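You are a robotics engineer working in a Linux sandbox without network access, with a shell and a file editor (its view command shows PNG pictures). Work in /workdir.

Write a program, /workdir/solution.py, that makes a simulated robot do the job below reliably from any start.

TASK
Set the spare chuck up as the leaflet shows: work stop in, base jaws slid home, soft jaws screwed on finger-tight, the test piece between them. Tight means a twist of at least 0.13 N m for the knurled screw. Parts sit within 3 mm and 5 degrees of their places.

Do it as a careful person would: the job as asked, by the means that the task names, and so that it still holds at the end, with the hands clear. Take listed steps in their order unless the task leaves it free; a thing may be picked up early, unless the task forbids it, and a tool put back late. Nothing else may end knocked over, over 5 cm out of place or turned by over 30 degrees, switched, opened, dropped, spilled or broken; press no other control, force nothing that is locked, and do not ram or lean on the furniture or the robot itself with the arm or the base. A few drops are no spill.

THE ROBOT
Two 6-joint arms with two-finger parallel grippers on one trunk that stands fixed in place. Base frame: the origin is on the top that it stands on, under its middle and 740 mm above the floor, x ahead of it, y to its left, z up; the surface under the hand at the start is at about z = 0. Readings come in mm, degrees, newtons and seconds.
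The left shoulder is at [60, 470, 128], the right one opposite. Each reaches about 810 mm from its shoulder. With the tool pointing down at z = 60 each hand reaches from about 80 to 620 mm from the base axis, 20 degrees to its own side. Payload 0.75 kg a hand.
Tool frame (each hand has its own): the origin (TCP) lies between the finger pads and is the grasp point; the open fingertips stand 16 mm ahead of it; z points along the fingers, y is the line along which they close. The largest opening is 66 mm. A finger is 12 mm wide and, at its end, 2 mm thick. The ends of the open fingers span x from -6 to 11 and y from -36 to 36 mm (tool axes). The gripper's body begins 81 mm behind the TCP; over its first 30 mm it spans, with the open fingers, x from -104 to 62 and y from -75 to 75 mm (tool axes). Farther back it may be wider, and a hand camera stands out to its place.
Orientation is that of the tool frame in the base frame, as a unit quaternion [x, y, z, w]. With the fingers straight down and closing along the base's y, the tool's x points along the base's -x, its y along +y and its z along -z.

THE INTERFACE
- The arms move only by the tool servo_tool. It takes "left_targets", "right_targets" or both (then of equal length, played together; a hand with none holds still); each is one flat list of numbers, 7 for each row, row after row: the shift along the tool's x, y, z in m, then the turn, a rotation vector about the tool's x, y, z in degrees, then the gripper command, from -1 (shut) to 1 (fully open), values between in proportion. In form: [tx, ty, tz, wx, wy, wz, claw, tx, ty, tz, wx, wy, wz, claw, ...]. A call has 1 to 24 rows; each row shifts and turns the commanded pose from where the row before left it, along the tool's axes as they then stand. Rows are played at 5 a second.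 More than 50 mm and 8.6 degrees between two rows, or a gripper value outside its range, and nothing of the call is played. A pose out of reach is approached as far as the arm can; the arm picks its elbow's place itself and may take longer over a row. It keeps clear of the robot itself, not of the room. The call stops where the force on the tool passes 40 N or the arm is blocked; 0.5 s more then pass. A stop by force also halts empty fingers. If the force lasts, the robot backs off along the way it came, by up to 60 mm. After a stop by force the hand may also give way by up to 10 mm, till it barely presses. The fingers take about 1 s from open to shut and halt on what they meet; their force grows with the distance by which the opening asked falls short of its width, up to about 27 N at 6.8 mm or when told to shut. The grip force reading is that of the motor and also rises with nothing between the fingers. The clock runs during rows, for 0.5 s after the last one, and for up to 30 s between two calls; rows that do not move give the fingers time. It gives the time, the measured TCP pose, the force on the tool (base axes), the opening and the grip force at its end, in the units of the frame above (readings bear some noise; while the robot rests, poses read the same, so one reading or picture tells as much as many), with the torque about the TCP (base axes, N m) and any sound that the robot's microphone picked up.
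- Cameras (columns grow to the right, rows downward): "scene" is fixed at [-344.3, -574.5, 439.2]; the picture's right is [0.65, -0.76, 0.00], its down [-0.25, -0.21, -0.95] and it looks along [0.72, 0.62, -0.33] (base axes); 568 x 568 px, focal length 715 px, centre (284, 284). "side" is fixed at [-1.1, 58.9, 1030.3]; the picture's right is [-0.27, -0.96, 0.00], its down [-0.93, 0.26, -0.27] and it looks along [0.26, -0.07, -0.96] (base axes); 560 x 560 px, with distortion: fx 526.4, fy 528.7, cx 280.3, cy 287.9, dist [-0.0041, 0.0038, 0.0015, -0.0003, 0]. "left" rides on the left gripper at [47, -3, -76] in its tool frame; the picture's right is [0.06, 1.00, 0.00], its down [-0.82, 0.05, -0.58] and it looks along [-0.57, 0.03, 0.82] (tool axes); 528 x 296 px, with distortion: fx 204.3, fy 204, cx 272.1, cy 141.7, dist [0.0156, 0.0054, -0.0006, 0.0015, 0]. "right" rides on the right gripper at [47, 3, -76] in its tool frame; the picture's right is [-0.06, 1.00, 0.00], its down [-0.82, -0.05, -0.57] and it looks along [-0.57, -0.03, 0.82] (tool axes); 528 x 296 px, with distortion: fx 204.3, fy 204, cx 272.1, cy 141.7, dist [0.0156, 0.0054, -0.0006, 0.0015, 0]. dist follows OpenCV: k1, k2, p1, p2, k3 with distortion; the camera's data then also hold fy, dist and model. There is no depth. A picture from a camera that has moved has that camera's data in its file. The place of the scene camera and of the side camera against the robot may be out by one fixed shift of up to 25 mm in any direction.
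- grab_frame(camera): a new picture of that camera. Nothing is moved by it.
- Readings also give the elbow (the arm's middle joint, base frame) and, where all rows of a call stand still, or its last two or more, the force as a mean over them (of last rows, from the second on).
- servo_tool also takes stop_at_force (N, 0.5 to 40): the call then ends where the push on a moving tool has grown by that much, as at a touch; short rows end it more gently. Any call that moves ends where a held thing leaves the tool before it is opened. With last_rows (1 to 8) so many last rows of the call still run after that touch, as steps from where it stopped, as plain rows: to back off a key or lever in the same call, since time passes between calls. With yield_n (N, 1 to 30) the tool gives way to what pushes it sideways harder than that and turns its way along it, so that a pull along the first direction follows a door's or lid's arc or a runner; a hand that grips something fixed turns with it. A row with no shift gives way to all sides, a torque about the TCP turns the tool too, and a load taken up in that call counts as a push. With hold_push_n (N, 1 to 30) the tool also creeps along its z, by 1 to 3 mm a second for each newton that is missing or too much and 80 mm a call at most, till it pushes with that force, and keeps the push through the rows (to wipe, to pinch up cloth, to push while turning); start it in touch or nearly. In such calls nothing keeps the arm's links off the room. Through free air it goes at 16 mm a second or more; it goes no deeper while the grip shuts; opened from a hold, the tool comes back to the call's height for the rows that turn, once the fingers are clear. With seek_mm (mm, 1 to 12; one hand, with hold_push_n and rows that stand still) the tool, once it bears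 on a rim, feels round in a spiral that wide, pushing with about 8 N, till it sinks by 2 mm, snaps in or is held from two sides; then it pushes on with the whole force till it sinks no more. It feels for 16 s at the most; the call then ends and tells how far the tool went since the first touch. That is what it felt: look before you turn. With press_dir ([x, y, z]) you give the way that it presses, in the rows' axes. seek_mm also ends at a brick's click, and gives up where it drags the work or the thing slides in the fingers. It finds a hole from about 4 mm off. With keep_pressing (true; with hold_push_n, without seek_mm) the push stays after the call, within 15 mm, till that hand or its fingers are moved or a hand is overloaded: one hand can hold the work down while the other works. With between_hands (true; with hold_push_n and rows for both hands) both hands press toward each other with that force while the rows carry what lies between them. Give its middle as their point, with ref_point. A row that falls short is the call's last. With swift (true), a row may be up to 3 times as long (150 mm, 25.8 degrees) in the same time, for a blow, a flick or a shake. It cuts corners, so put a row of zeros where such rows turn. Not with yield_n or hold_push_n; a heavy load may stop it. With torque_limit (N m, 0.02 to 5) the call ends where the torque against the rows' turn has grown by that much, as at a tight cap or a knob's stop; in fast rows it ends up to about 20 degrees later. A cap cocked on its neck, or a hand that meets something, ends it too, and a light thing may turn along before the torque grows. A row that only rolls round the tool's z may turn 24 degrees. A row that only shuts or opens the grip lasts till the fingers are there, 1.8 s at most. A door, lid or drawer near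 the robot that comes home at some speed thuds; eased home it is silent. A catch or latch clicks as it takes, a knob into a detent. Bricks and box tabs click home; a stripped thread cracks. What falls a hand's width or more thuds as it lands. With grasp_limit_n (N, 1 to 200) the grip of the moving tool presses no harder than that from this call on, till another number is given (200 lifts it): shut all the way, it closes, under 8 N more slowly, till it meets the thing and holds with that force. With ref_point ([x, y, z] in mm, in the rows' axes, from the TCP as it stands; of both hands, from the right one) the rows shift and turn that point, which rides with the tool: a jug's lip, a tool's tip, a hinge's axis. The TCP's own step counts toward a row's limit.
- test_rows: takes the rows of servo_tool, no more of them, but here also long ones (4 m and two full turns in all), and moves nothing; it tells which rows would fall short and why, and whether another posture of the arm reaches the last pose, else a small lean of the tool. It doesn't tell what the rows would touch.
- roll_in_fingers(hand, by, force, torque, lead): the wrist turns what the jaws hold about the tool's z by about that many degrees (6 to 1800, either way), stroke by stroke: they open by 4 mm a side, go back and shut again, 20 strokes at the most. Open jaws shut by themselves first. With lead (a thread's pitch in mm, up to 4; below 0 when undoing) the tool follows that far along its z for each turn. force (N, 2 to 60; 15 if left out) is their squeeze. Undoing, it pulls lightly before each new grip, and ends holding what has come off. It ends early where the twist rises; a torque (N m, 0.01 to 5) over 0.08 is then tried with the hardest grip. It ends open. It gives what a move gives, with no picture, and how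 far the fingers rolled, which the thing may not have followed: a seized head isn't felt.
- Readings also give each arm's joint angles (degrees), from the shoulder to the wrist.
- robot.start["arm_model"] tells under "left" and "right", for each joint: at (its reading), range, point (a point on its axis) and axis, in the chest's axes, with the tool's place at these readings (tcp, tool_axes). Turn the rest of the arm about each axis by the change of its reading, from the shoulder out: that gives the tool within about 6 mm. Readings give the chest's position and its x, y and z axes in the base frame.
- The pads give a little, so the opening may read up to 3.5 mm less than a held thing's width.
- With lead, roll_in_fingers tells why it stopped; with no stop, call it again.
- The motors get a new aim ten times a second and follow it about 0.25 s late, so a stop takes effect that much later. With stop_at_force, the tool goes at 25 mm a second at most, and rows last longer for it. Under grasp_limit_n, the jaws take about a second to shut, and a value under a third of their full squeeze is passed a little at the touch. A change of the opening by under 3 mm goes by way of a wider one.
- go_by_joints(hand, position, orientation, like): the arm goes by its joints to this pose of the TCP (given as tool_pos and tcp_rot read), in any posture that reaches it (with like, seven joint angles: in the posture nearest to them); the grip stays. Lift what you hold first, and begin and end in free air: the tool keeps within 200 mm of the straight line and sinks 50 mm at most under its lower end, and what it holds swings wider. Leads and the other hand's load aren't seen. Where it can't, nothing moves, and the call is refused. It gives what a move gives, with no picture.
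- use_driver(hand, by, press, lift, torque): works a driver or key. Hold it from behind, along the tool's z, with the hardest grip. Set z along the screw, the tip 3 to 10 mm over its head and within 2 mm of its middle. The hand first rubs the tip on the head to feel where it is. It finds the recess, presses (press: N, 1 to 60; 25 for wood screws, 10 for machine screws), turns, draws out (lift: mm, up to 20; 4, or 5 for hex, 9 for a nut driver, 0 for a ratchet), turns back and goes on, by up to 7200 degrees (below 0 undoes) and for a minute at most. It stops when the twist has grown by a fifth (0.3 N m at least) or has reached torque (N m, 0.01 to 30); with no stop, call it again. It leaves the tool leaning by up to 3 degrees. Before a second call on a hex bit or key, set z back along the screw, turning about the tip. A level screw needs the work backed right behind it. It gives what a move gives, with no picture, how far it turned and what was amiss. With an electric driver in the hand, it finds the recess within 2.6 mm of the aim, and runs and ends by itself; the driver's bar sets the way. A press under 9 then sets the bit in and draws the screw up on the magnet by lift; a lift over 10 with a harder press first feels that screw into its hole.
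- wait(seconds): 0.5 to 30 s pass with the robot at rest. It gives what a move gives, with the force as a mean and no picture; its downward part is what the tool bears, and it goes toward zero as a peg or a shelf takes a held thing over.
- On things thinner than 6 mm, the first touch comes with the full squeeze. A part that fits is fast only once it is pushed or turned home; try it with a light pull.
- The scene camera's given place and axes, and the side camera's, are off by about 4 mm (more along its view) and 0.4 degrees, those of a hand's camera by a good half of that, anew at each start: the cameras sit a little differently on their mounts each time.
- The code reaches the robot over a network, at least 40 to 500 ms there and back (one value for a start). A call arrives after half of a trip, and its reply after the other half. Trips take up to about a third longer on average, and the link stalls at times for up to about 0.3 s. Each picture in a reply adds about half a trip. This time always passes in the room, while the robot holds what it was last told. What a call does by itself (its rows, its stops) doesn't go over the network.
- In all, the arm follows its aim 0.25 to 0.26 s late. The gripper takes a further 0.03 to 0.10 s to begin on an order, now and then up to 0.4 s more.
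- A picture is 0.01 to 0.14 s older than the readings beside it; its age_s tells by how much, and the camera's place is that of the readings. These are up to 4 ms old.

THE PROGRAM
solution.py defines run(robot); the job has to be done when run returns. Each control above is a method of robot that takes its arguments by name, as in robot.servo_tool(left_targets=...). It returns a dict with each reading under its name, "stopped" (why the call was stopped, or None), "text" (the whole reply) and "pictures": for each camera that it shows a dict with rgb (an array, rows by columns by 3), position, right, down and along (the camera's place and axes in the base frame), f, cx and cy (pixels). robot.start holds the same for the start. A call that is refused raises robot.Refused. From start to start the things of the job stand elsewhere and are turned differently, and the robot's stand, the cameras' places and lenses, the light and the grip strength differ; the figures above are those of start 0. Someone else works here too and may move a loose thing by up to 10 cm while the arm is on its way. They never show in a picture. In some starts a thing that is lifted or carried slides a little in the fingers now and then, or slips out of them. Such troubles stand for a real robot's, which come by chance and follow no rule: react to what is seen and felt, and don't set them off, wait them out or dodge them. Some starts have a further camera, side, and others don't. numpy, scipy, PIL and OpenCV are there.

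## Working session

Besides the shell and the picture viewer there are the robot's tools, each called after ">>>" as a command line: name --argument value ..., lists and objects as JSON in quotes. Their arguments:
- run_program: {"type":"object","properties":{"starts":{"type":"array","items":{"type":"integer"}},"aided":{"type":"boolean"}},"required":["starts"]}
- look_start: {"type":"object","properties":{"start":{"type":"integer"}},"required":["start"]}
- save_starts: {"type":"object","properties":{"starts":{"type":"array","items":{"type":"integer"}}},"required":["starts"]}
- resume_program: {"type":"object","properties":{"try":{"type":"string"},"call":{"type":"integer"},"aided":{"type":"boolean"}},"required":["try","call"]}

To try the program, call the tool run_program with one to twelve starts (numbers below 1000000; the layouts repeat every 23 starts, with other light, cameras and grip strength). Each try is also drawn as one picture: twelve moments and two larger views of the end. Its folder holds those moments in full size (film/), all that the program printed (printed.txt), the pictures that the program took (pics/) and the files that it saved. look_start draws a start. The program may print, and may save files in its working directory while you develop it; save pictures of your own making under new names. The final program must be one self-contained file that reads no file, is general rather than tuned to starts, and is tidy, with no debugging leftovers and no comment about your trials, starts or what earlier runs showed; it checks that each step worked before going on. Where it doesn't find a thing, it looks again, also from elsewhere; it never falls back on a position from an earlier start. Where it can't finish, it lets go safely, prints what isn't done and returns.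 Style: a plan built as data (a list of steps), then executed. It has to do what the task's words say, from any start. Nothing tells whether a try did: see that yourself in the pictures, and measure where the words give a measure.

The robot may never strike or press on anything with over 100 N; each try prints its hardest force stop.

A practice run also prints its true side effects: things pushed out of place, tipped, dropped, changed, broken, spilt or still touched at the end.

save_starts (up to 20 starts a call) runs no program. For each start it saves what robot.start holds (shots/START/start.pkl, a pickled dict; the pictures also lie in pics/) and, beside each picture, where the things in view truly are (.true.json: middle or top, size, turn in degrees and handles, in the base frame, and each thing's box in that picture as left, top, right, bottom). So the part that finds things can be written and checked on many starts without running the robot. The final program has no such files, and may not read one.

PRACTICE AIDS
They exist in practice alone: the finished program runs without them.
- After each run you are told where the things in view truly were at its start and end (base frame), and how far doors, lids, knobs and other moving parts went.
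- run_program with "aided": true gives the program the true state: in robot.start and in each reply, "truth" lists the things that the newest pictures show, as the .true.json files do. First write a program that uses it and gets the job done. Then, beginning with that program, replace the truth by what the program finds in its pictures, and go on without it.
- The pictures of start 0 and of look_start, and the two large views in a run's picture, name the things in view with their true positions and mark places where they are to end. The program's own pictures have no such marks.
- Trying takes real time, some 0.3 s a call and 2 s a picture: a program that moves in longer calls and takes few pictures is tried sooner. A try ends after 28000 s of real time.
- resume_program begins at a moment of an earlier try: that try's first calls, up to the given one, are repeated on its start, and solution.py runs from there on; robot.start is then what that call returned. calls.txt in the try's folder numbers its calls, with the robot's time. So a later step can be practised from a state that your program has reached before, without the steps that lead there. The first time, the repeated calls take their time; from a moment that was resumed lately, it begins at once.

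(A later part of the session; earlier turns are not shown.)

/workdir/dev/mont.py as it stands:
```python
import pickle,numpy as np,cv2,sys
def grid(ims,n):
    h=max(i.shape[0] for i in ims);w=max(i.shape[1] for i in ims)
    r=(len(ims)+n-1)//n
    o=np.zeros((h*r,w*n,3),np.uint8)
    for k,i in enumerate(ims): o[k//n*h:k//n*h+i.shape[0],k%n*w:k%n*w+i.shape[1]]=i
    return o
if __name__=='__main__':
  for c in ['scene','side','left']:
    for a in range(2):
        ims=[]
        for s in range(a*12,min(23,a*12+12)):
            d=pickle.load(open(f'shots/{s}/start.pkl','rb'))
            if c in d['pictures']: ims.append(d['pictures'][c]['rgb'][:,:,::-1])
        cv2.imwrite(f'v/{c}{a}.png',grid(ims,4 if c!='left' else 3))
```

View /workdir/v/scene0.png

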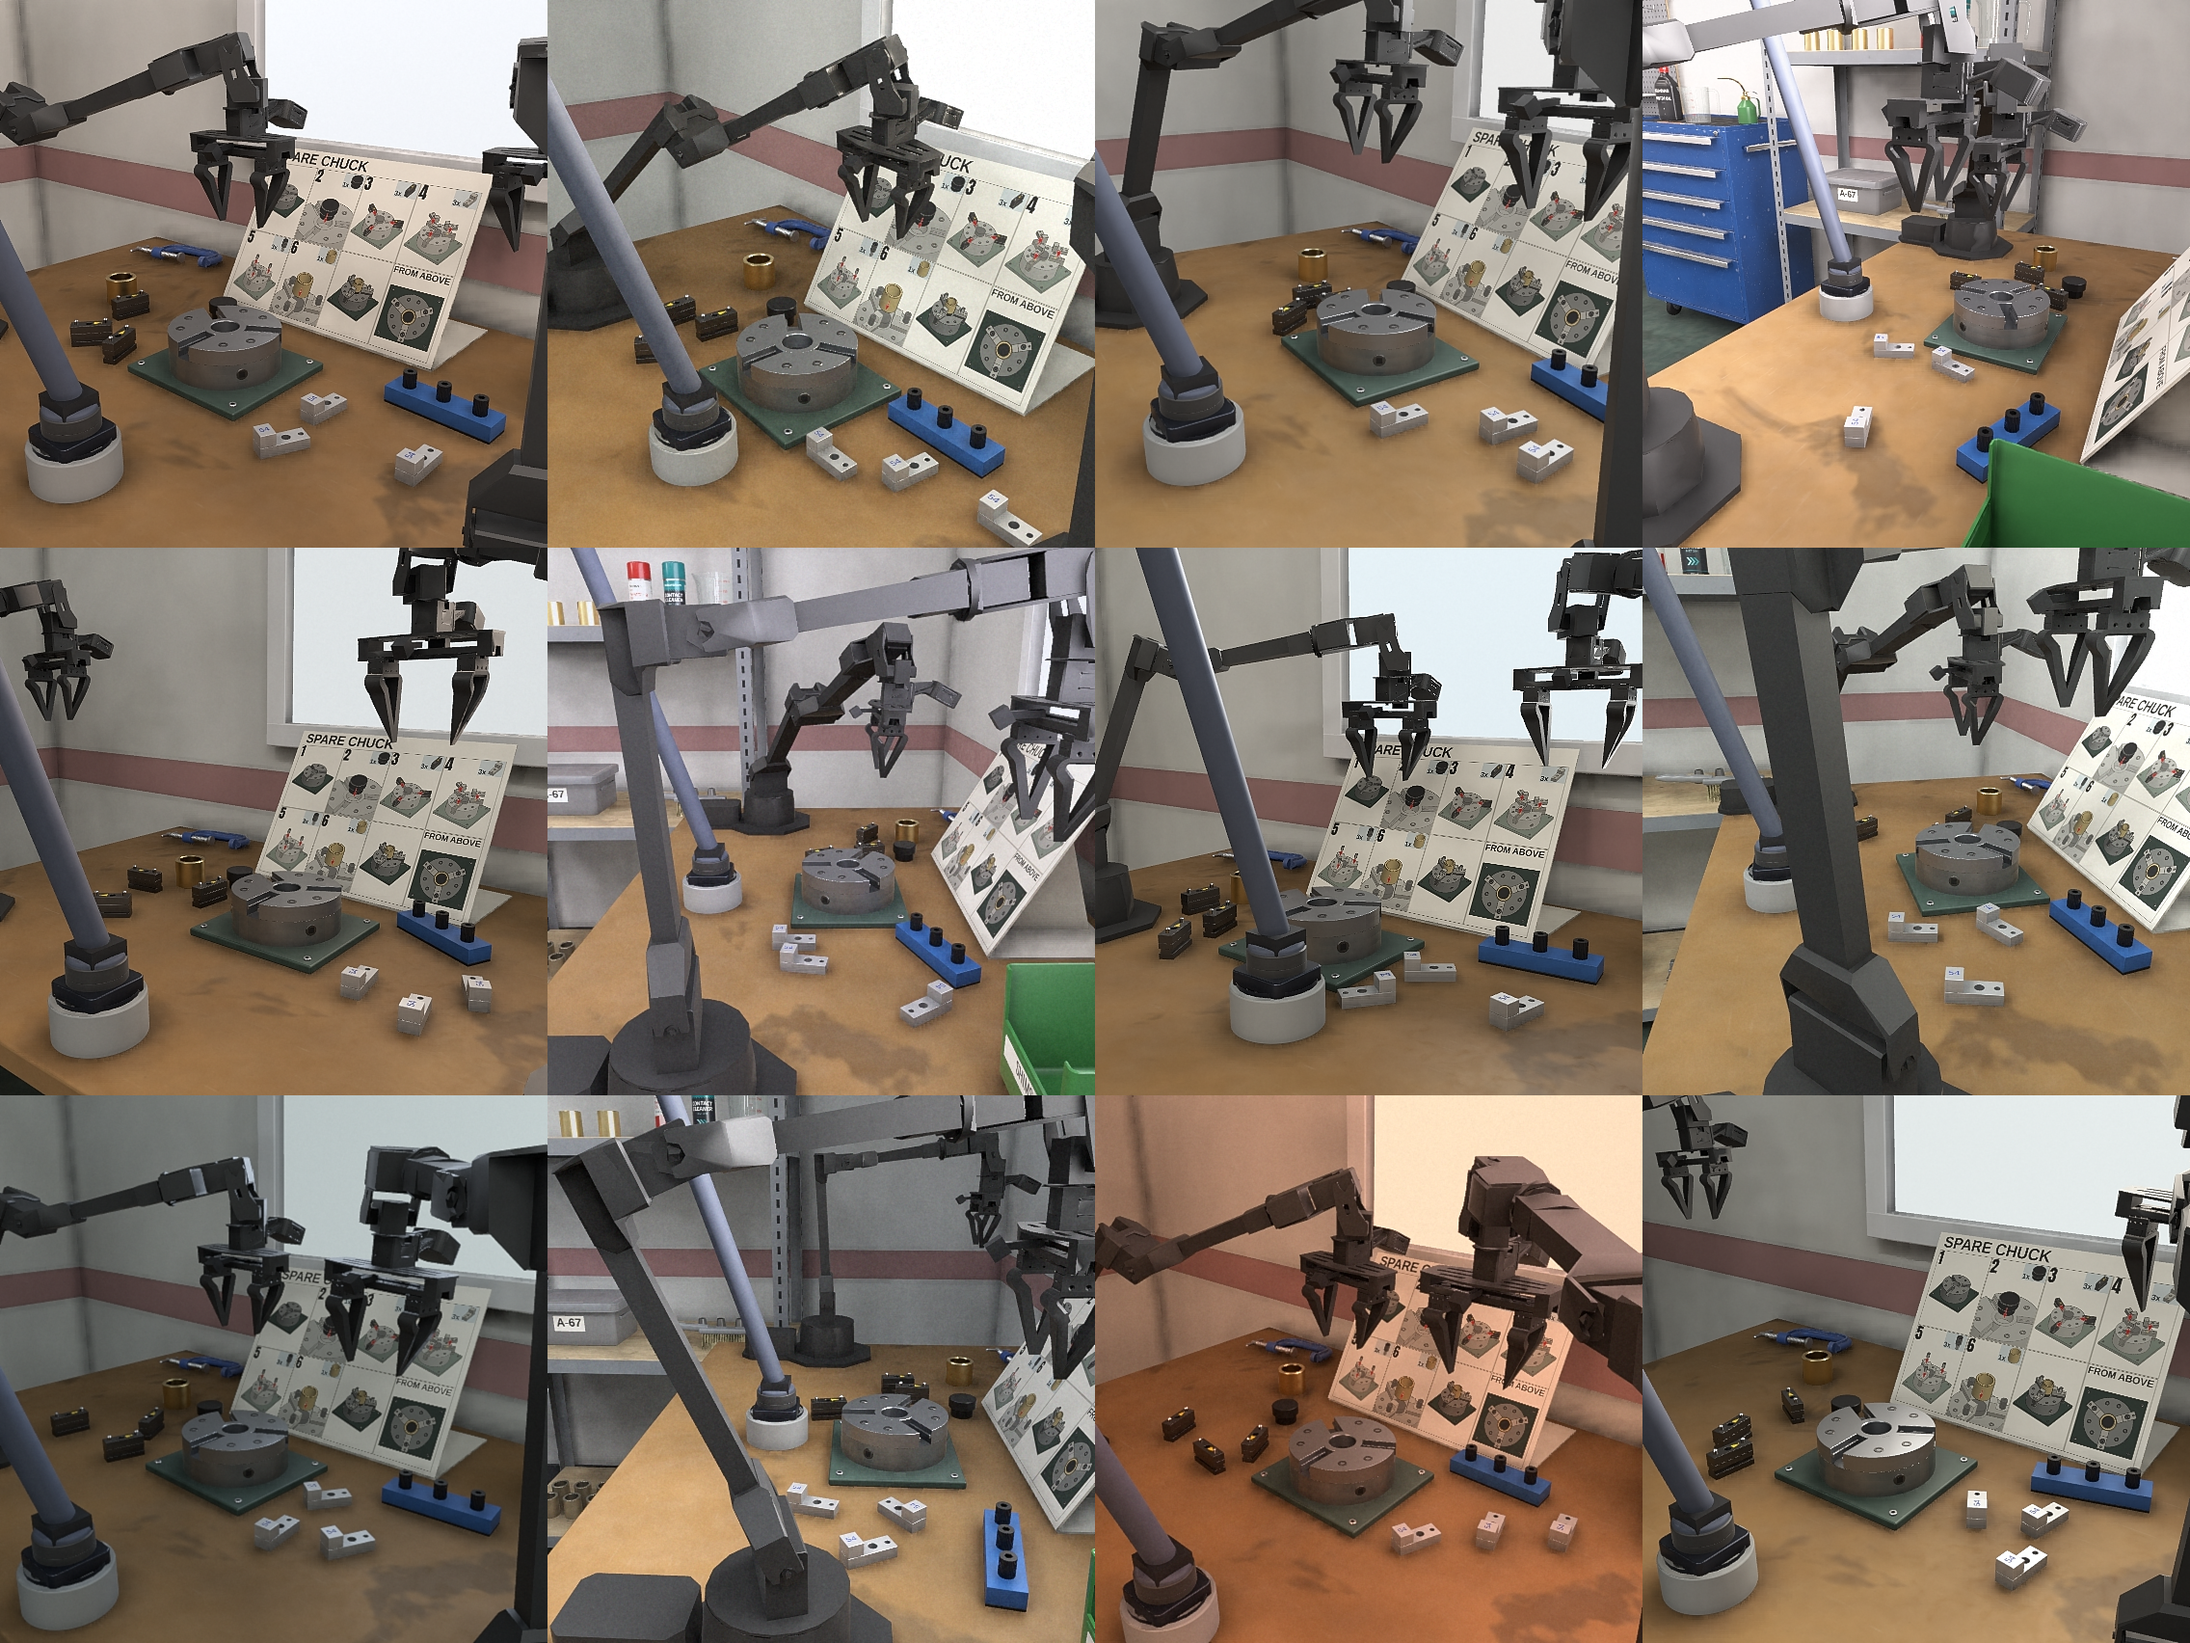

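View /workdir/v/side0.png

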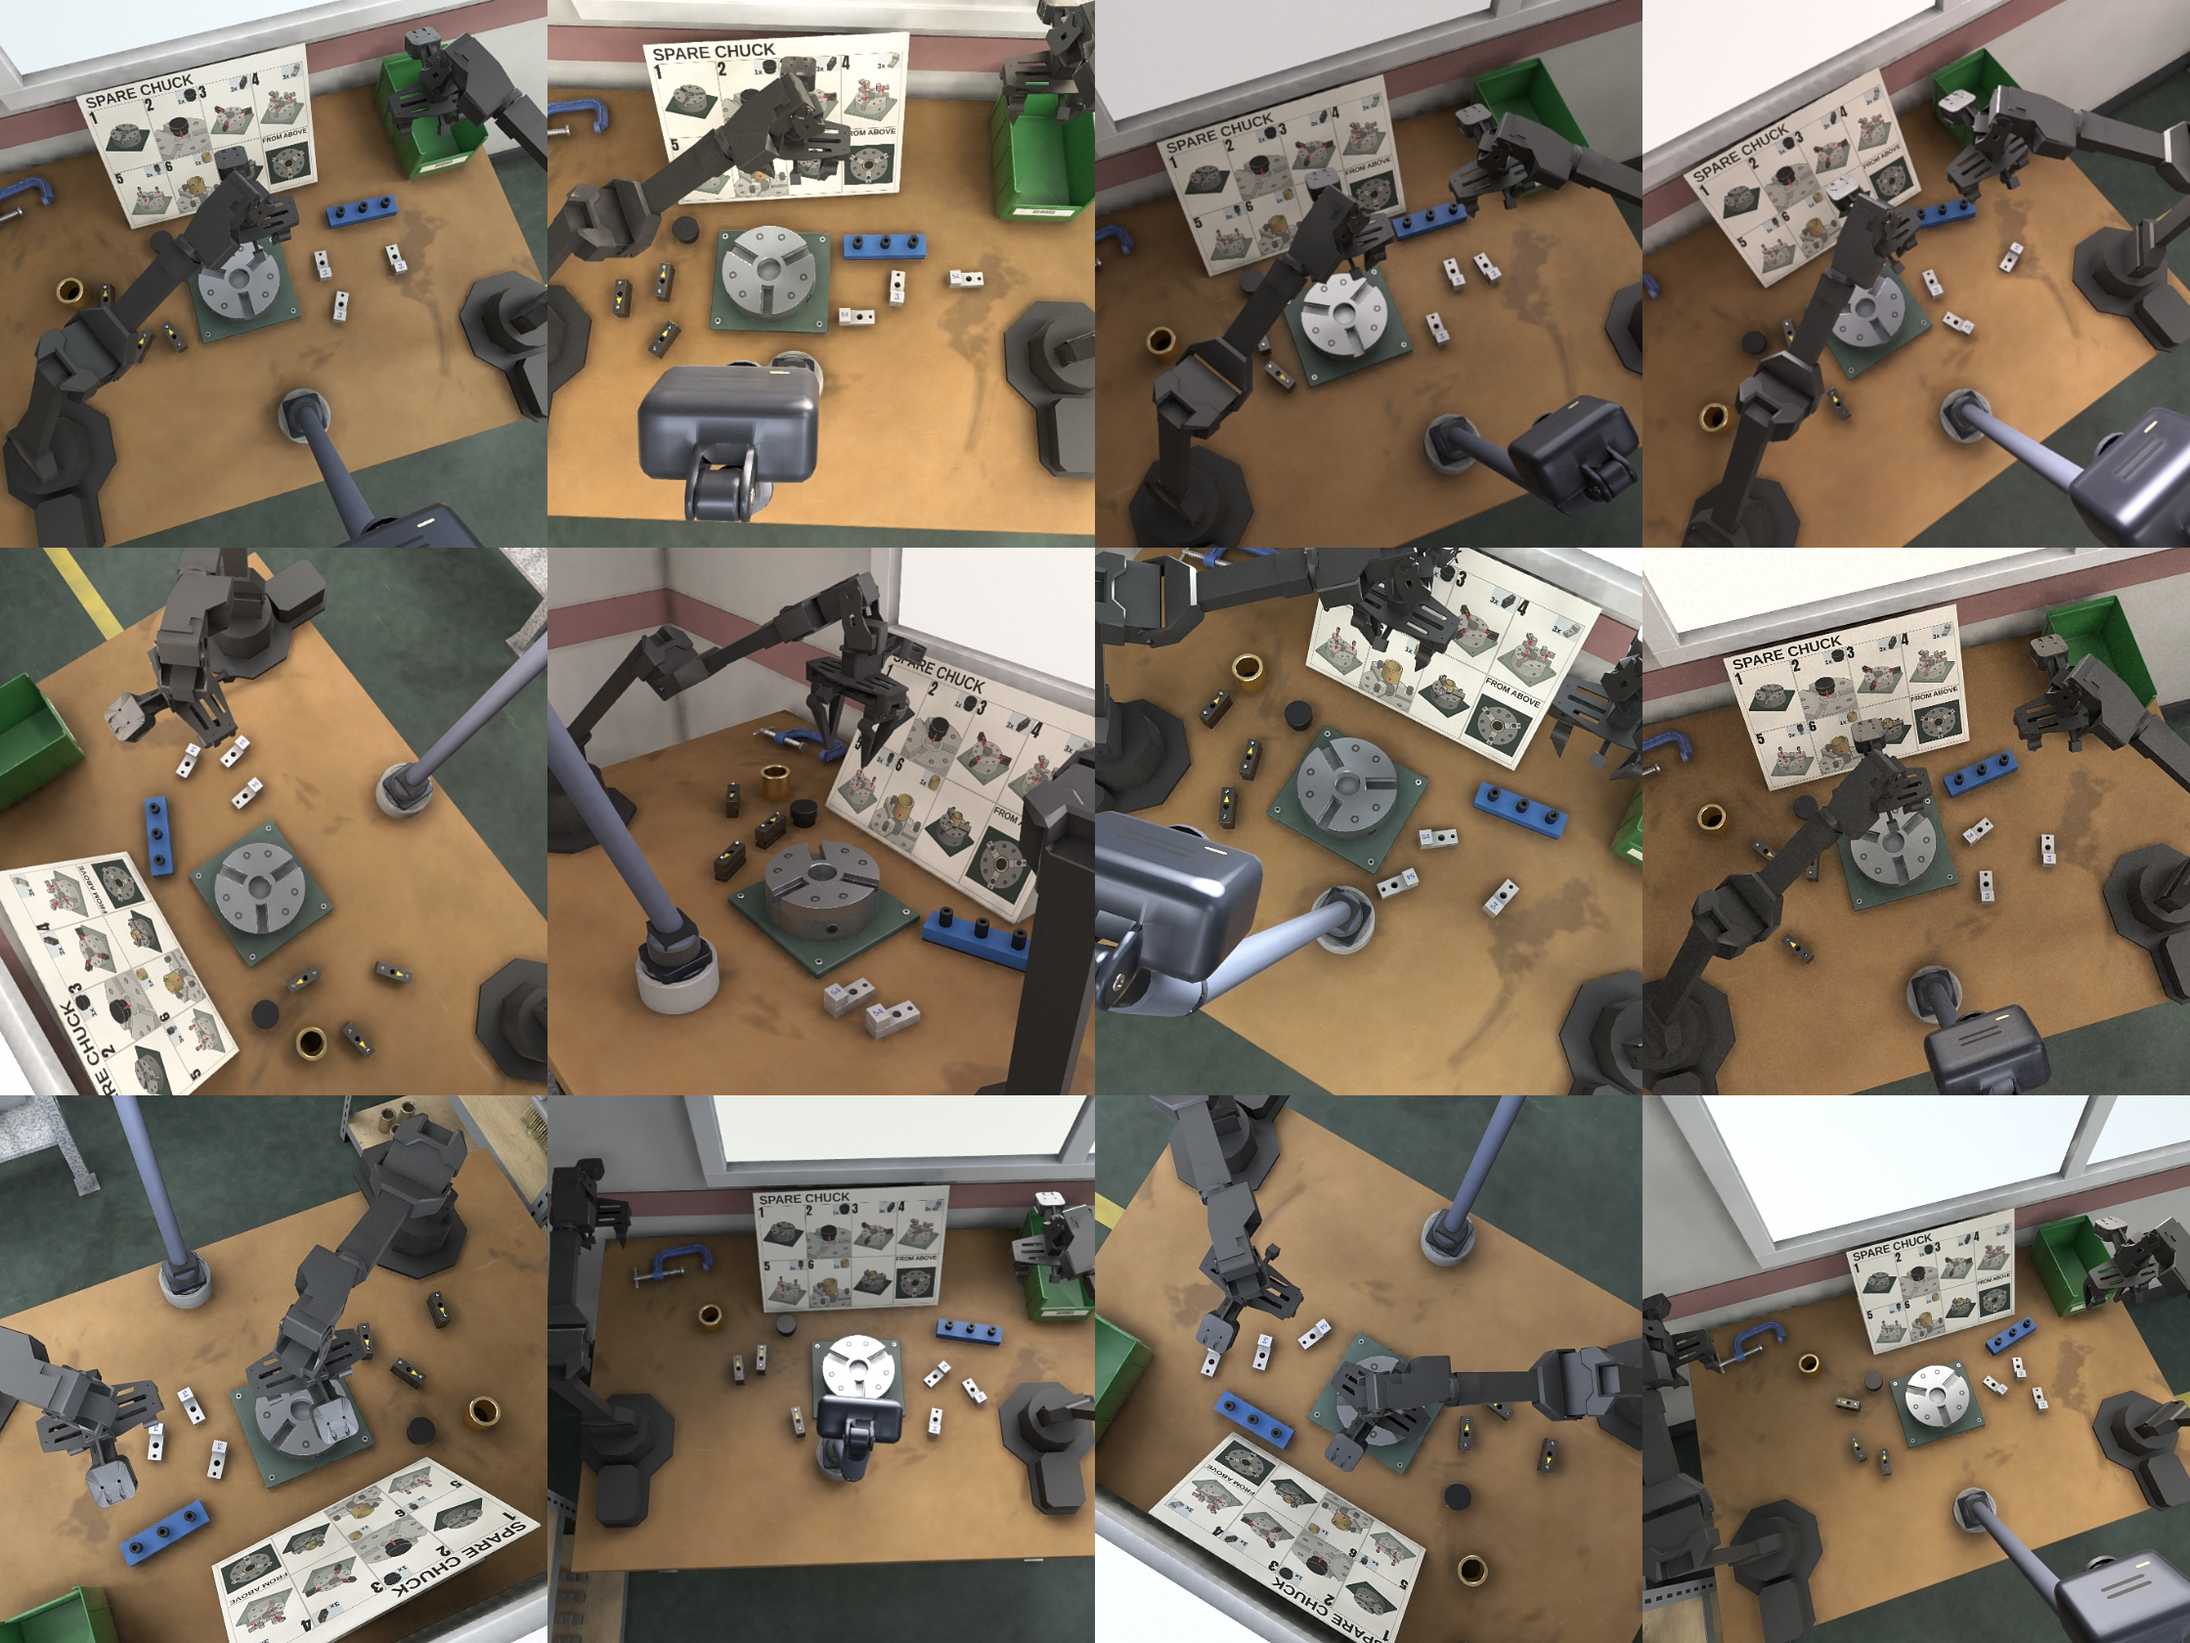

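View /workdir/v/left0.png

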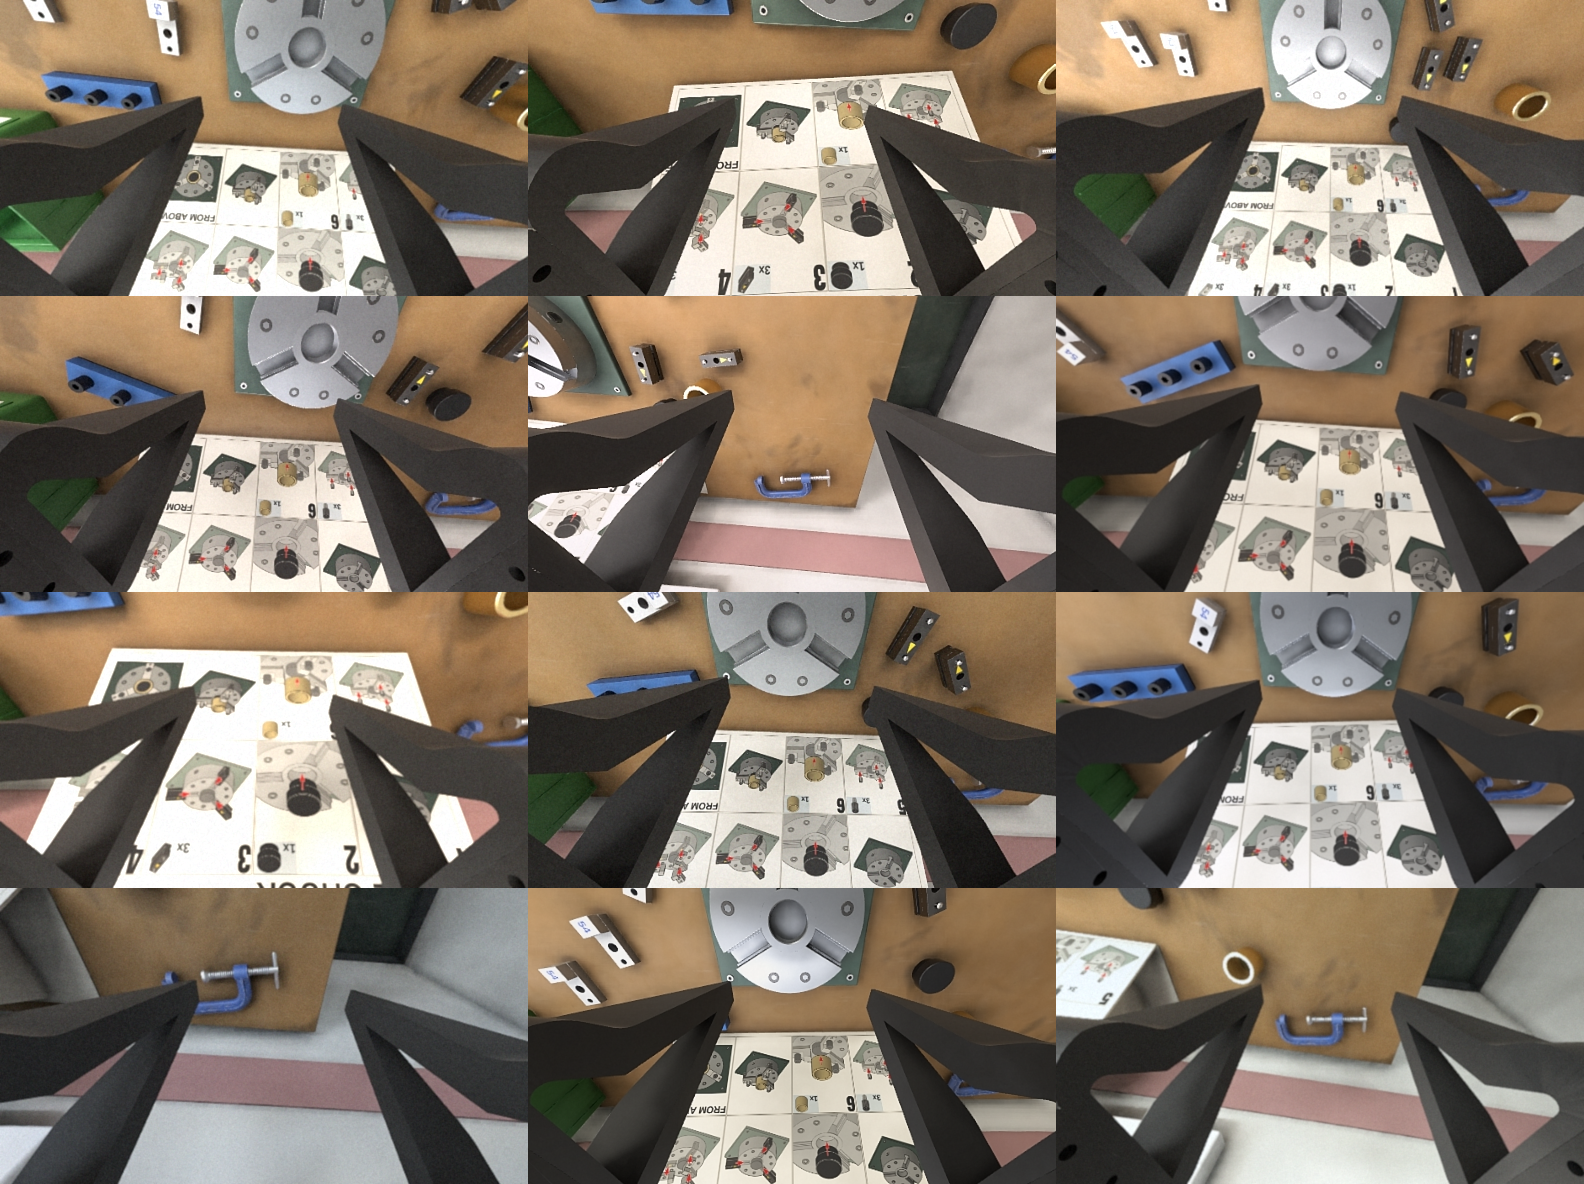

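```bash
cd /workdir; cat > dev/base0.py <<'E'
import numpy as np, pickle, time, cv2
from scipy.spatial.transform import Rotation as Rot
LOG=[]
def Rz(a): return Rot.from_euler('z',a,degrees=True).as_matrix()
def Ry(a): return Rot.from_euler('y',a,degrees=True).as_matrix()
def Rx(a): return Rot.from_euler('x',a,degrees=True).as_matrix()
DOWN=np.diag([-1.,1,-1])
def ori(yaw=0,pitch=0): return Rz(yaw)@Ry(-pitch)@DOWN
class Bot:
    def __init__(s,robot):
        s.r=robot; s.last=robot.start; s.claw={'left':1,'right':1}
        s.cmd={h:s.pose(h) for h in s.claw}
    def pose(s,h):
        return np.array(s.last[h+'_tool_pos'],float),Rot.from_quat(s.last[h+'_tcp_rot']).as_matrix()
    def call(s,name,tag='',**k):
        t=time.time()
        r=getattr(s.r,name)(**k)
        if 'left_tool_pos' in r: s.last=r
        LOG.append((name,tag,k,r,dict(s.last,pictures=None)))
        return r
    def move(s,h,p,R,claw=None,step=25,ang=7,rest=1,frm=None,**k):
        p0,R0=frm or s.cmd[h]; p=np.array(p,float)
        if claw is not None: s.claw[h]=claw
        rv=Rot.from_matrix(R0.T@R).as_rotvec(degrees=True)
        n=max(1,int(np.ceil(max(np.linalg.norm(p-p0)/step,np.linalg.norm(rv)/ang))))
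        rows=[];Rc=R0
        for i in range(n):
            rows.append([*(Rc.T@(p-p0)/n/1000),*(rv/n),s.claw[h]]); Rc=Rc@Rot.from_rotvec(rv/n,degrees=True).as_matrix()
        rows+=[[0]*6+[s.claw[h]]]*rest
        for i in range(0,len(rows),24):
            r=s.call('servo_tool',**{h+'_targets':[float(x) for row in rows[i:i+24] for x in row]},**k)
            if r['stopped']: print('STOP',r['stopped']); break
        s.cmd[h]=(p,R)
        q,Q=s.pose(h)
        print(h,'t',r['time'],'goal',p.round(1),'err',(q-p).round(1),Rot.from_matrix(Q@R.T).as_rotvec(degrees=True).round(1),'F',r[h+'_contact_force'],r[h+'_joint angles'],list(r['pictures']))
        return r
    def pic(s,c,tag=''): return s.call('grab_frame',tag,camera=c)
def dump(): pickle.dump(LOG,open('log.pkl','wb'))
E
cat > dev/e1.py <<'E'
def run(robot):
    import os,sys
    b=Bot(robot)
    try:
        print(robot.start.get('truth'))
        r=b.move('left',[440,130,210],ori(0,15)); print(r['text']); print(r.keys())
        r=b.pic('left'); print(r['text']); print(r.keys())
        for i in range(3):
            b.move('left',*b.cmd['left'])
        for y,x,z in [(130,510,210),(34,510,210),(-60,510,210),(-60,440,120),(34,440,120),(130,440,120),(190,440,120)]:
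            b.move('left',[x,y,z],ori(0,15)); b.pic('left')
        b.move('left',[300,30,130],ori(0,0)); b.pic('left')
        b.move('left',[230,30,110],ori(0,0)); b.pic('left')
        b.move('left',[190,30,70],ori(0,10)); b.pic('left')
        b.move('left',[190,30,150],ori(0,0))
        b.move('left',[218,205,150],ori(21,0))
        b.move('left',[230,210,85],ori(21,0)); b.pic('left')
        b.move('left',[218,205,85],ori(-69,0)); b.pic('left')
        b.pic('scene'); b.pic('side')
    finally: dump()
E
cat dev/base0.py dev/e1.py > solution.py
```

```text
(no output)
```

>>> run_program --starts '[0]' --aided true

```text
start 0: the program ran to its end; ended at 36 s after 33 calls; force stops 0; side effects: none; picture: runs/003_start0/film.png
truly, at the start (base frame, mm): work stop middle [418.0, 185.0, 17.0], turned -116.0 degrees; base jaw middle [218.0, 205.0, 21.0], turned -159.0 degrees; soft jaw middle [186.0, -137.0, 15.0], turned -27.0 degrees; base jaw middle [217.0, 273.0, 21.0], turned 140.0 degrees; soft jaw middle [282.0, -127.0, 15.0], turned -6.0 degrees; base jaw middle [330.0, 320.0, 21.0], turned 170.0 degrees; soft jaw middle [252.0, -280.0, 15.0], turned -1.0 degrees; test piece middle [361.0, 384.0, 24.0], turned -95.0 degrees; knurled screw middle [377.0, -195.0, 25.0], turned -93.0 degrees; knurled screw middle [374.0, -245.0, 25.0], turned -93.0 degrees; knurled screw middle [372.0, -294.0, 25.0], turned -93.0 degrees; screw holder middle [374.0, -245.0, 12.0], turned -93.0 degrees; parts bin middle [535.0, -440.0, 63.0], turned -90.0 degrees; leaflet middle [570.0, 34.0, 133.0], turned -90.0 degrees
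truly, at the end (base frame, mm): work stop middle [418.0, 185.0, 17.0], turned -116.0 degrees; base jaw middle [218.0, 205.0, 21.0], turned -159.0 degrees; soft jaw middle [186.0, -137.0, 15.0], turned -27.0 degrees; base jaw middle [217.0, 273.0, 21.0], turned 140.0 degrees; soft jaw middle [282.0, -127.0, 15.0], turned -6.0 degrees; base jaw middle [330.0, 320.0, 21.0], turned 170.0 degrees; soft jaw middle [252.0, -280.0, 15.0], turned -1.0 degrees; test piece middle [361.0, 384.0, 24.0], turned -95.0 degrees; knurled screw middle [377.0, -195.0, 25.0], turned -93.0 degrees; knurled screw middle [374.0, -245.0, 25.0], turned -93.0 degrees; knurled screw middle [372.0, -294.0, 25.0], turned -93.0 degrees; screw holder middle [374.0, -245.0, 12.0], turned -93.0 degrees; parts bin middle [535.0, -440.0, 63.0], turned -90.0 degrees; g clamp middle [595.0, 490.0, 13.0], turned -80.0 degrees; leaflet middle [570.0, 34.0, 133.0], turned -90.0 degrees
t the tool's z of", 'chest position', 'chest axes', 'truth', 'pictures'])
taken
dict_keys(['stopped', 'text', 'taken', 'truth', 'pictures'])
left t 3.9 goal [440. 130. 210.] err [ -0.7  -2.5 -12.5] [ 0.8  1.6 -0.1] F [3.9, -4.3, 1.3] [46.1, 24.9, 0.0, 62.0, -10.3, 84.4, 46.1] []
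left t 5.0 goal [440. 130. 210.] err [ -0.7  -2.3 -12.4] [ 0.8  1.4 -0.1] F [3.8, -4.1, 1.1] [46.1, 24.8, 0.0, 62.1, -10.3, 84.4, 46.0] []
left t 6.1 goal [440. 130. 210.] err [ -0.4  -2.2 -12.2] [ 0.8  1.4 -0.1] F [3.7, -3.1, 1.1] [46.1, 24.8, 0.0, 62.1, -10.4, 84.4, 46.0] []
left t 7.6 goal [510. 130. 210.] err [-1.7  0.   5.9] [-0.7 -0.2  0. ] F [-6.5, 5.0, -2.7] [40.5, 38.0, 0.0, 36.4, -9.3, 93.5, 39.0] []
left t 9.0 goal [510.  34. 210.] err [-0.1 73.2  0.3] [-0.3  0.4 -0. ] F [1.7, -0.6, 1.8] [42.1, 49.5, 0.0, 15.6, -9.7, 103.5, 38.9] []
left t 10.2 goal [510. -60. 210.] err [ -0.6 166.5   4.7] [-0.7 -0.2  0. ] F [-1.7, 2.5, -0.1] [42.2, 49.3, 0.0, 15.2, -9.8, 103.6, 39.0] []
left t 12.4 goal [440. -60. 120.] err [ -3.5 167.2 -18.4] [1.6 1.9 0.2] F [0.2, 0.3, -1.5] [48.0, 30.1, 0.0, 71.7, -11.3, 70.9, 51.0] []
left t 14.4 goal [440.  34. 120.] err [ -3.  162.7 -10.6] [0.6 1.2 0.2] F [2.6, -2.8, 0.0] [39.9, 17.0, 0.0, 91.3, -10.4, 61.8, 44.0] []
left t 16.4 goal [440. 130. 120.] err [ -1.9 162.4  -9.4] [-0.   1.3  0.1] F [3.6, -2.3, 0.7] [28.2, 7.4, 0.0, 104.8, -7.7, 56.0, 31.9] []
left t 18.2 goal [440. 190. 120.] err [ -2.6 163.2  -9.3] [-0.2  1.4  0.1] F [3.5, -1.8, 0.0] [19.3, 3.0, 0.0, 110.5, -5.2, 53.7, 21.9] []
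left t 21.2 goal [300.  30. 130.] err [ -1.8 166.5   3.8] [-0.6 -0.5  0.1] F [-2.9, 2.6, -1.4] [48.9, 2.9, 0.0, 104.8, 0.1, 71.6, 48.9] []
left t 23.0 goal [230.  30. 110.] err [ -0.2 164.2  -4.2] [0.6 0.5 0.2] F [2.1, -3.0, 0.7] [58.3, -1.2, 0.0, 115.6, 0.1, 66.4, 58.4] []
left t 24.8 goal [190.  30.  70.] err [ -0.2 163.9  -2.3] [0.3 0.2 0.4] F [1.6, -3.3, 0.2] [70.9, -3.0, 0.0, 126.7, -11.5, 54.0, 77.8] []
left t 26.8 goal [190.  30. 150.] err [ -3.1 165.4  -7. ] [ 0.7  0.  -0.2] F [-0.4, 0.1, -2.1] [65.4, -7.7, 0.0, 115.3, -0.2, 73.1, 65.1] []
left t 29.3 goal [218. 205. 150.] err [ -1.3 162.4  -1.3] [-0.8 -0.1  0.1] F [2.1, -1.3, 0.2] [32.7, -31.8, 0.0, 134.5, 0.6, 76.7, 53.7] []
left t 30.8 goal [230. 210.  85.] err [ -2.  161.9   2.9] [-1.1 -0.8  0.1] F [-0.7, -0.1, 2.6] [29.7, -25.8, 0.0, 142.9, 0.8, 61.7, 50.4] []
left t 34.6 goal [218. 205.  85.] err [ -0.9 162.3  -1.7] [-0.7  0.   0.6] F [3.6, -0.6, -0.1] [32.4, -26.1, 0.0, 144.0, 0.7, 61.8, -36.3] []
```

```bash
cd /workdir; ls runs runs/003_start0 runs/003_start0/pics runs/003_start0/film; head -c 6000 runs/003_start0/printed.txt | tail -c 3900 | head -30; head -5 runs/003_start0/calls.txt; python3 - <<'E'
import pickle
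L=pickle.load(open('runs/003_start0/log.pkl','rb'))
for l in L[7:10]: print(l[0],l[3]['text'][-700:]); print()
print(L[1][3]['truth'])
print(L[0][3]['truth'])
E
```

```text
runs:
003_start0

runs/003_start0:
calls.txt
film
film.png
log.pkl
pics
printed.txt
solution.py

runs/003_start0/film:
00_0s.png
01_6s.png
02_6s.png
03_12s.png
04_18s.png
05_23s.png
06_23s.png
07_29s.png
08_35s.png
09_35s.png
10_35s.png
11_36s.png

runs/003_start0/pics:
000_left.json
000_left.png
000_right.json
000_right.png
000_scene.json
000_scene.png
000_side.json
000_side.png
002_left.json
002_left.png
008_left.json
008_left.png
010_left.json
010_left.png
012_left.json
012_left.png
015_left.json
015_left.png
017_left.json
017_left.png
019_left.json
019_left.png
022_left.json
022_left.png
024_left.json
024_left.png
026_left.json
026_left.png
029_left.json
029_left.png
034_left.json
034_left.png
037_left.json
037_left.png
038_scene.json
038_scene.png
039_side.json
039_side.png
name': 'leaflet', 'centre': [570.0, 34.0, 133.0], 'size': [420.0, 193.0, 265.0], 'yaw': -90.0, 'tilt': 0, 'foot_top_z': [0.0, 265.0]}]
left t 2.5 goal [440. 130. 210.] err [ -0.7  -2.7 -12.7] [ 0.9  1.6 -0.1] F [4.3, -4.9, 1.9] [46.1, 24.9, 0.0, 62.0, -10.3, 84.4, 46.1] []
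time: 2.5
left_tool_pos: [439.3, 127.3, 197.3]
left_tcp_rot: [0.002, 0.993, 0.008, 0.117]
left_contact_force: [4.3, -4.9, 1.9]
left_ft_torque: [0.08, 0.09, 0.05]
left_opening: 65.9
left_finger_force: 0.1
left_joint angles: [46.1, 24.9, 0.0, 62.0, -10.3, 84.4, 46.1]
left_elbow: [184.9, 340.0, 375.0]
right_tool_pos: [411.0, -333.7, 240.2]
right_tcp_rot: [0.0, 1.0, -0.002, -0.006]
right_contact_force: [0.1, -0.7, 0.1]
right_ft_torque: [0.03, 0.01, -0.01]
right_opening: 65.9
right_finger_force: 0.1
right_joint angles: [21.2, 3.9, 0.0, 82.9, 0.1, 94.0, 21.1]
right_elbow: [134.0, -441.2, 423.0]
left joints allow a turn about the tool's z of: [220.0, -130.0]
chest position: [-0.0, -0.0, 128.1]
chest axes: [[1.0, 0.0, 0.0], [0.0, 1.0, 0.0], [0.0, 0.0, 1.0]]
dict_keys(['stopped', 'text', 'time', 'left_tool_pos', 'left_tcp_rot', 'left_contact_force', 'left_ft_torque', 'left_opening', 'left_finger_force', 'left_joint angles', 'left_elbow', 'right_tool_pos', 'right_tcp_rot', 'right_contact_force', 'right_ft_torque', 'right_opening', 'right_finger_force', 'right_joint angles', 'right_elbow', "left joints allow a turn about the tool's z of", 'chest position', 'chest axes', 'truth', 'pictures'])
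taken
dict_keys(['stopped', 'text', 'taken', 'truth', 'pictures'])
left t 3.9 goal [440. 130. 210.] err [ -0.7  -2.5 -12.5] [ 0.8  1.6 -0.1] F [3.9, -4.3, 1.3] [46.1, 24.9, 0.0, 62.0, -10.3, 84.4, 46.1] []
left t 5.0 goal [440. 130. 210.] err [ -0.7  -2.3 -12.4] [ 0.8  1.4 -0.1] F [3.8, -4.1, 1.1] [46.1, 24.8, 0.0, 62.1, -10.3, 84.4, 46.0] []
left t 6.1 goal [440. 130. 210.] err [ -0.4  -2.2 -12.2] [ 0.8  1.4 -0.1] F [3.7, -3.1, 1.1] [46.1, 24.8, 0.0, 62.1, -10.4, 84.4, 46.0] []
left t 7.6 goal [510. 130. 210.] err [-1.7  0.   5.9] [-0.7 -0.2  0. ] F [-6.5, 5.0, -2.7] [40.5, 38.0, 0.0, 36.4, -9.3, 93.5, 39.0] []
left t 9.0 goal [510.  34. 210.] err [-0.1 73.2  0.3] [-0.3  0.4 -0. ] F [1.7, -0.6, 1.8] [42.1, 49.5, 0.0, 15.6, -9.7, 103.5, 38.9] []
1 2.5 s servo_tool
2 2.7 s grab_frame
3 3.9 s servo_tool
4 5.0 s servo_tool
5 6.1 s servo_tool
servo_tool _finger_force: 0.1
left_joint angles: [42.1, 49.5, 0.0, 15.6, -9.7, 103.5, 38.9]
left_elbow: [258.1, 290.9, 277.2]
left hand out of reach, approached as far as the arm can: row 2 (row 2: the arm is stretched; short by 23.0 mm and 0.0 degrees)
right_tool_pos: [411.1, -333.6, 240.4]
right_tcp_rot: [0.0, 1.0, -0.002, -0.006]
right_contact_force: [0.0, 0.1, -0.5]
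right_ft_torque: [0.02, 0.0, 0.02]
right_opening: 65.9
right_finger_force: 0.1
right_joint angles: [21.2, 3.9, 0.0, 82.9, 0.1, 94.0, 21.2]
right_elbow: [134.0, -441.2, 423.0]
left joints allow a turn about the tool's z of: [210.0, -130.0]
chest position: [-0.0, -0.0, 128.1]
chest axes: [[1.0, 0.0, 0.0], [0.0, 1.0, 0.0], [0.0, 0.0, 1.0]]

grab_frame taken

servo_tool t_finger_force: 0.1
left_joint angles: [42.2, 49.3, 0.0, 15.2, -9.8, 103.6, 39.0]
left_elbow: [256.9, 290.9, 279.1]
left hand out of reach, approached as far as the arm can: row 1 (row 1: the arm is stretched; short by 22.0 mm and 0.0 degrees)
right_tool_pos: [411.1, -333.6, 240.5]
right_tcp_rot: [0.0, 1.0, -0.002, -0.006]
right_contact_force: [0.8, 0.1, -0.5]
right_ft_torque: [0.04, 0.0, 0.0]
right_opening: 65.9
right_finger_force: 0.0
right_joint angles: [21.2, 3.9, 0.0, 82.9, 0.1, 94.0, 21.2]
right_elbow: [134.0, -441.2, 423.0]
left joints allow a turn about the tool's z of: [210.0, -130.0]
chest position: [-0.0, -0.0, 128.1]
chest axes: [[1.0, 0.0, 0.0], [0.0, 1.0, 0.0], [0.0, 0.0, 1.0]]

[{'name': 'work stop', 'centre': [418.0, 185.0, 17.0], 'size': [48.0, 48.0, 34.0], 'yaw': -116.0, 'tilt': 0, 'foot_top_z': [0.0, 34.0]}, {'name': 'base jaw', 'centre': [218.0, 205.0, 21.0], 'size': [62.0, 20.0, 41.0], 'yaw': -159.0, 'tilt': 0, 'foot_top_z': [0.0, 41.0]}, {'name': 'soft jaw', 'centre': [186.0, -137.0, 15.0], 'size': [63.0, 24.0, 30.0], 'yaw': -27.0, 'tilt': 0, 'foot_top_z': [0.0, 30.0]}, {'name': 'base jaw', 'centre': [217.0, 273.0, 21.0], 'size': [62.0, 20.0, 41.0], 'yaw': 140.0, 'tilt': 0, 'foot_top_z': [0.0, 41.0]}, {'name': 'soft jaw', 'centre': [282.0, -127.0, 15.0], 'size': [63.0, 24.0, 30.0], 'yaw': -6.0, 'tilt': 0, 'foot_top_z': [0.0, 30.0]}, {'name': 'base jaw', 'centre': [330.0, 320.0, 21.0], 'size':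 [62.0, 20.0, 41.0], 'yaw': 170.0, 'tilt': 0, 'foot_top_z': [0.0, 41.0]}, {'name': 'soft jaw', 'centre': [252.0, -280.0, 15.0], 'size': [63.0, 24.0, 30.0], 'yaw': -1.0, 'tilt': 0, 'foot_top_z': [0.0, 30.0]}, {'name': 'test piece', 'centre': [361.0, 384.0, 24.0], 'size': [53.0, 53.0, 48.0], 'yaw': -95.0, 'tilt': 0, 'foot_top_z': [0.0, 48.0]}, {'name': 'knurled screw', 'centre': [377.0, -195.0, 25.0], 'size': [18.0, 18.0, 41.0], 'yaw': -93.0, 'tilt': 0, 'foot_top_z': [5.0, 46.0]}, {'name': 'knurled screw', 'centre': [374.0, -245.0, 25.0], 'size': [18.0, 18.0, 41.0], 'yaw': -93.0, 'tilt': 0, 'foot_top_z': [5.0, 46.0]}, {'name': 'knurled screw', 'centre': [372.0, -294.0, 25.0], 'size': [18.0, 18.0, 41.0], 'yaw': -93.0, 'tilt': 0, 'foot_top_z': [5.0, 46.0]}, {'name': 'leaflet', 'centre': [570.0, 34.0, 133.0], 'size': [420.0, 193.0, 265.0], 'yaw': -90.0, 'tilt': 0, 'foot_top_z': [0.0, 265.0]}, {'name': 'screw holder', 'centre': [374.0, -245.0, 12.0], 'size': [150.0, 40.0, 24.0], 'yaw': -93.0, 'tilt': 0, 'foot_top_z': [0.0, 24.0]}, {'name': 'parts bin', 'centre': [535.0, -440.0, 63.0], 'size': [150.0, 235.0, 125.0], 'yaw': -90.0, 'tilt': 0, 'foot_top_z': [0.0, 125.0], 'handles': [[421.0, -440.0, 65.0]]}, {'name': 'g clamp', 'centre': [595.0, 490.0, 13.0], 'size': [194.0, 99.0, 27.0], 'yaw': -80.0, 'tilt': 0, 'foot_top_z': [0.0, 27.0], 'handles': [[637.0, 473.0, 10.0]]}]
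[{'name': 'work stop', 'centre': [418.0, 185.0, 17.0], 'size': [48.0, 48.0, 34.0], 'yaw': -116.0, 'tilt': 0, 'foot_top_z': [0.0, 34.0]}, {'name': 'base jaw', 'centre': [218.0, 205.0, 21.0], 'size': [62.0, 20.0, 41.0], 'yaw': -159.0, 'tilt': 0, 'foot_top_z': [0.0, 41.0]}, {'name': 'soft jaw', 'centre': [186.0, -137.0, 15.0], 'size': [63.0, 24.0, 30.0], 'yaw': -27.0, 'tilt': 0, 'foot_top_z': [0.0, 30.0]}, {'name': 'base jaw', 'centre': [217.0, 273.0, 21.0], 'size': [62.0, 20.0, 41.0], 'yaw': 140.0, 'tilt': 0, 'foot_top_z': [0.0, 41.0]}, {'name': 'soft jaw', 'centre': [282.0, -127.0, 15.0], 'size': [63.0, 24.0, 30.0], 'yaw': -6.0, 'tilt': 0, 'foot_top_z': [0.0, 30.0]}, {'name': 'base jaw', 'centre': [330.0, 320.0, 21.0], 'size': [62.0, 20.0, 41.0], 'yaw': 170.0, 'tilt': 0, 'foot_top_z': [0.0, 41.0]}, {'name': 'soft jaw', 'centre': [252.0, -280.0, 15.0], 'size': [63.0, 24.0, 30.0], 'yaw': -1.0, 'tilt': 0, 'foot_top_z': [0.0, 30.0]}, {'name': 'test piece', 'centre': [361.0, 384.0, 24.0], 'size': [53.0, 53.0, 48.0], 'yaw': -95.0, 'tilt': 0, 'foot_top_z': [0.0, 48.0]}, {'name': 'knurled screw', 'centre': [377.0, -195.0, 25.0], 'size': [18.0, 18.0, 41.0], 'yaw': -93.0, 'tilt': 0, 'foot_top_z': [5.0, 46.0]}, {'name': 'knurled screw', 'centre': [374.0, -245.0, 25.0], 'size': [18.0, 18.0, 41.0], 'yaw': -93.0, 'tilt': 0, 'foot_top_z': [5.0, 46.0]}, {'name': 'knurled screw', 'centre': [372.0, -294.0, 25.0], 'size': [18.0, 18.0, 41.0], 'yaw': -93.0, 'tilt': 0, 'foot_top_z': [5.0, 46.0]}, {'name': 'leaflet', 'centre': [570.0, 34.0, 133.0], 'size': [420.0, 193.0, 265.0], 'yaw': -90.0, 'tilt': 0, 'foot_top_z': [0.0, 265.0]}, {'name': 'screw holder', 'centre': [374.0, -245.0, 12.0], 'size': [150.0, 40.0, 24.0], 'yaw': -93.0, 'tilt': 0, 'foot_top_z': [0.0, 24.0]}, {'name': 'parts bin', 'centre':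 [535.0, -440.0, 63.0], 'size': [150.0, 235.0, 125.0], 'yaw': -90.0, 'tilt': 0, 'foot_top_z': [0.0, 125.0], 'handles': [[421.0, -440.0, 65.0]]}, {'name': 'g clamp', 'centre': [595.0, 490.0, 13.0], 'size': [194.0, 99.0, 27.0], 'yaw': -80.0, 'tilt': 0, 'foot_top_z': [0.0, 27.0], 'handles': [[637.0, 473.0, 10.0]]}]
```

```bash
cd /workdir; cat > dev/show.py <<'E'
import sys,cv2,numpy as np,glob
sys.path.insert(0,'/workdir/dev')
from mont import grid
# usage: show.py rundir scale cols n1 n2 ...
d,sc,n=sys.argv[1],float(sys.argv[2]),int(sys.argv[3])
d=glob.glob(f'/workdir/runs/{d}*')[0]
ims=[]
for a in sys.argv[4:]:
    crop=None
    if ':' in a: a,c=a.split(':'); crop=[int(x) for x in c.split(',')]
    f=glob.glob(f'{d}/pics/{int(a):03d}_*.png')[0]
    im=cv2.imread(f)
    if crop: im=im[crop[1]:crop[3],crop[0]:crop[2]]
    im=cv2.resize(im,None,fx=abs(sc),fy=abs(sc),interpolation=cv2.INTER_CUBIC)
    if sc<0: im=im[::-1,::-1].copy()
    cv2.putText(im,a,(4,16),0,.5,(0,0,255),1)
    ims.append(im)
cv2.imwrite('/workdir/v/a.png',grid(ims,n))
E
python3 dev/show.py 003 -2 2 2 8 12 15
```

```text
(no output)
```

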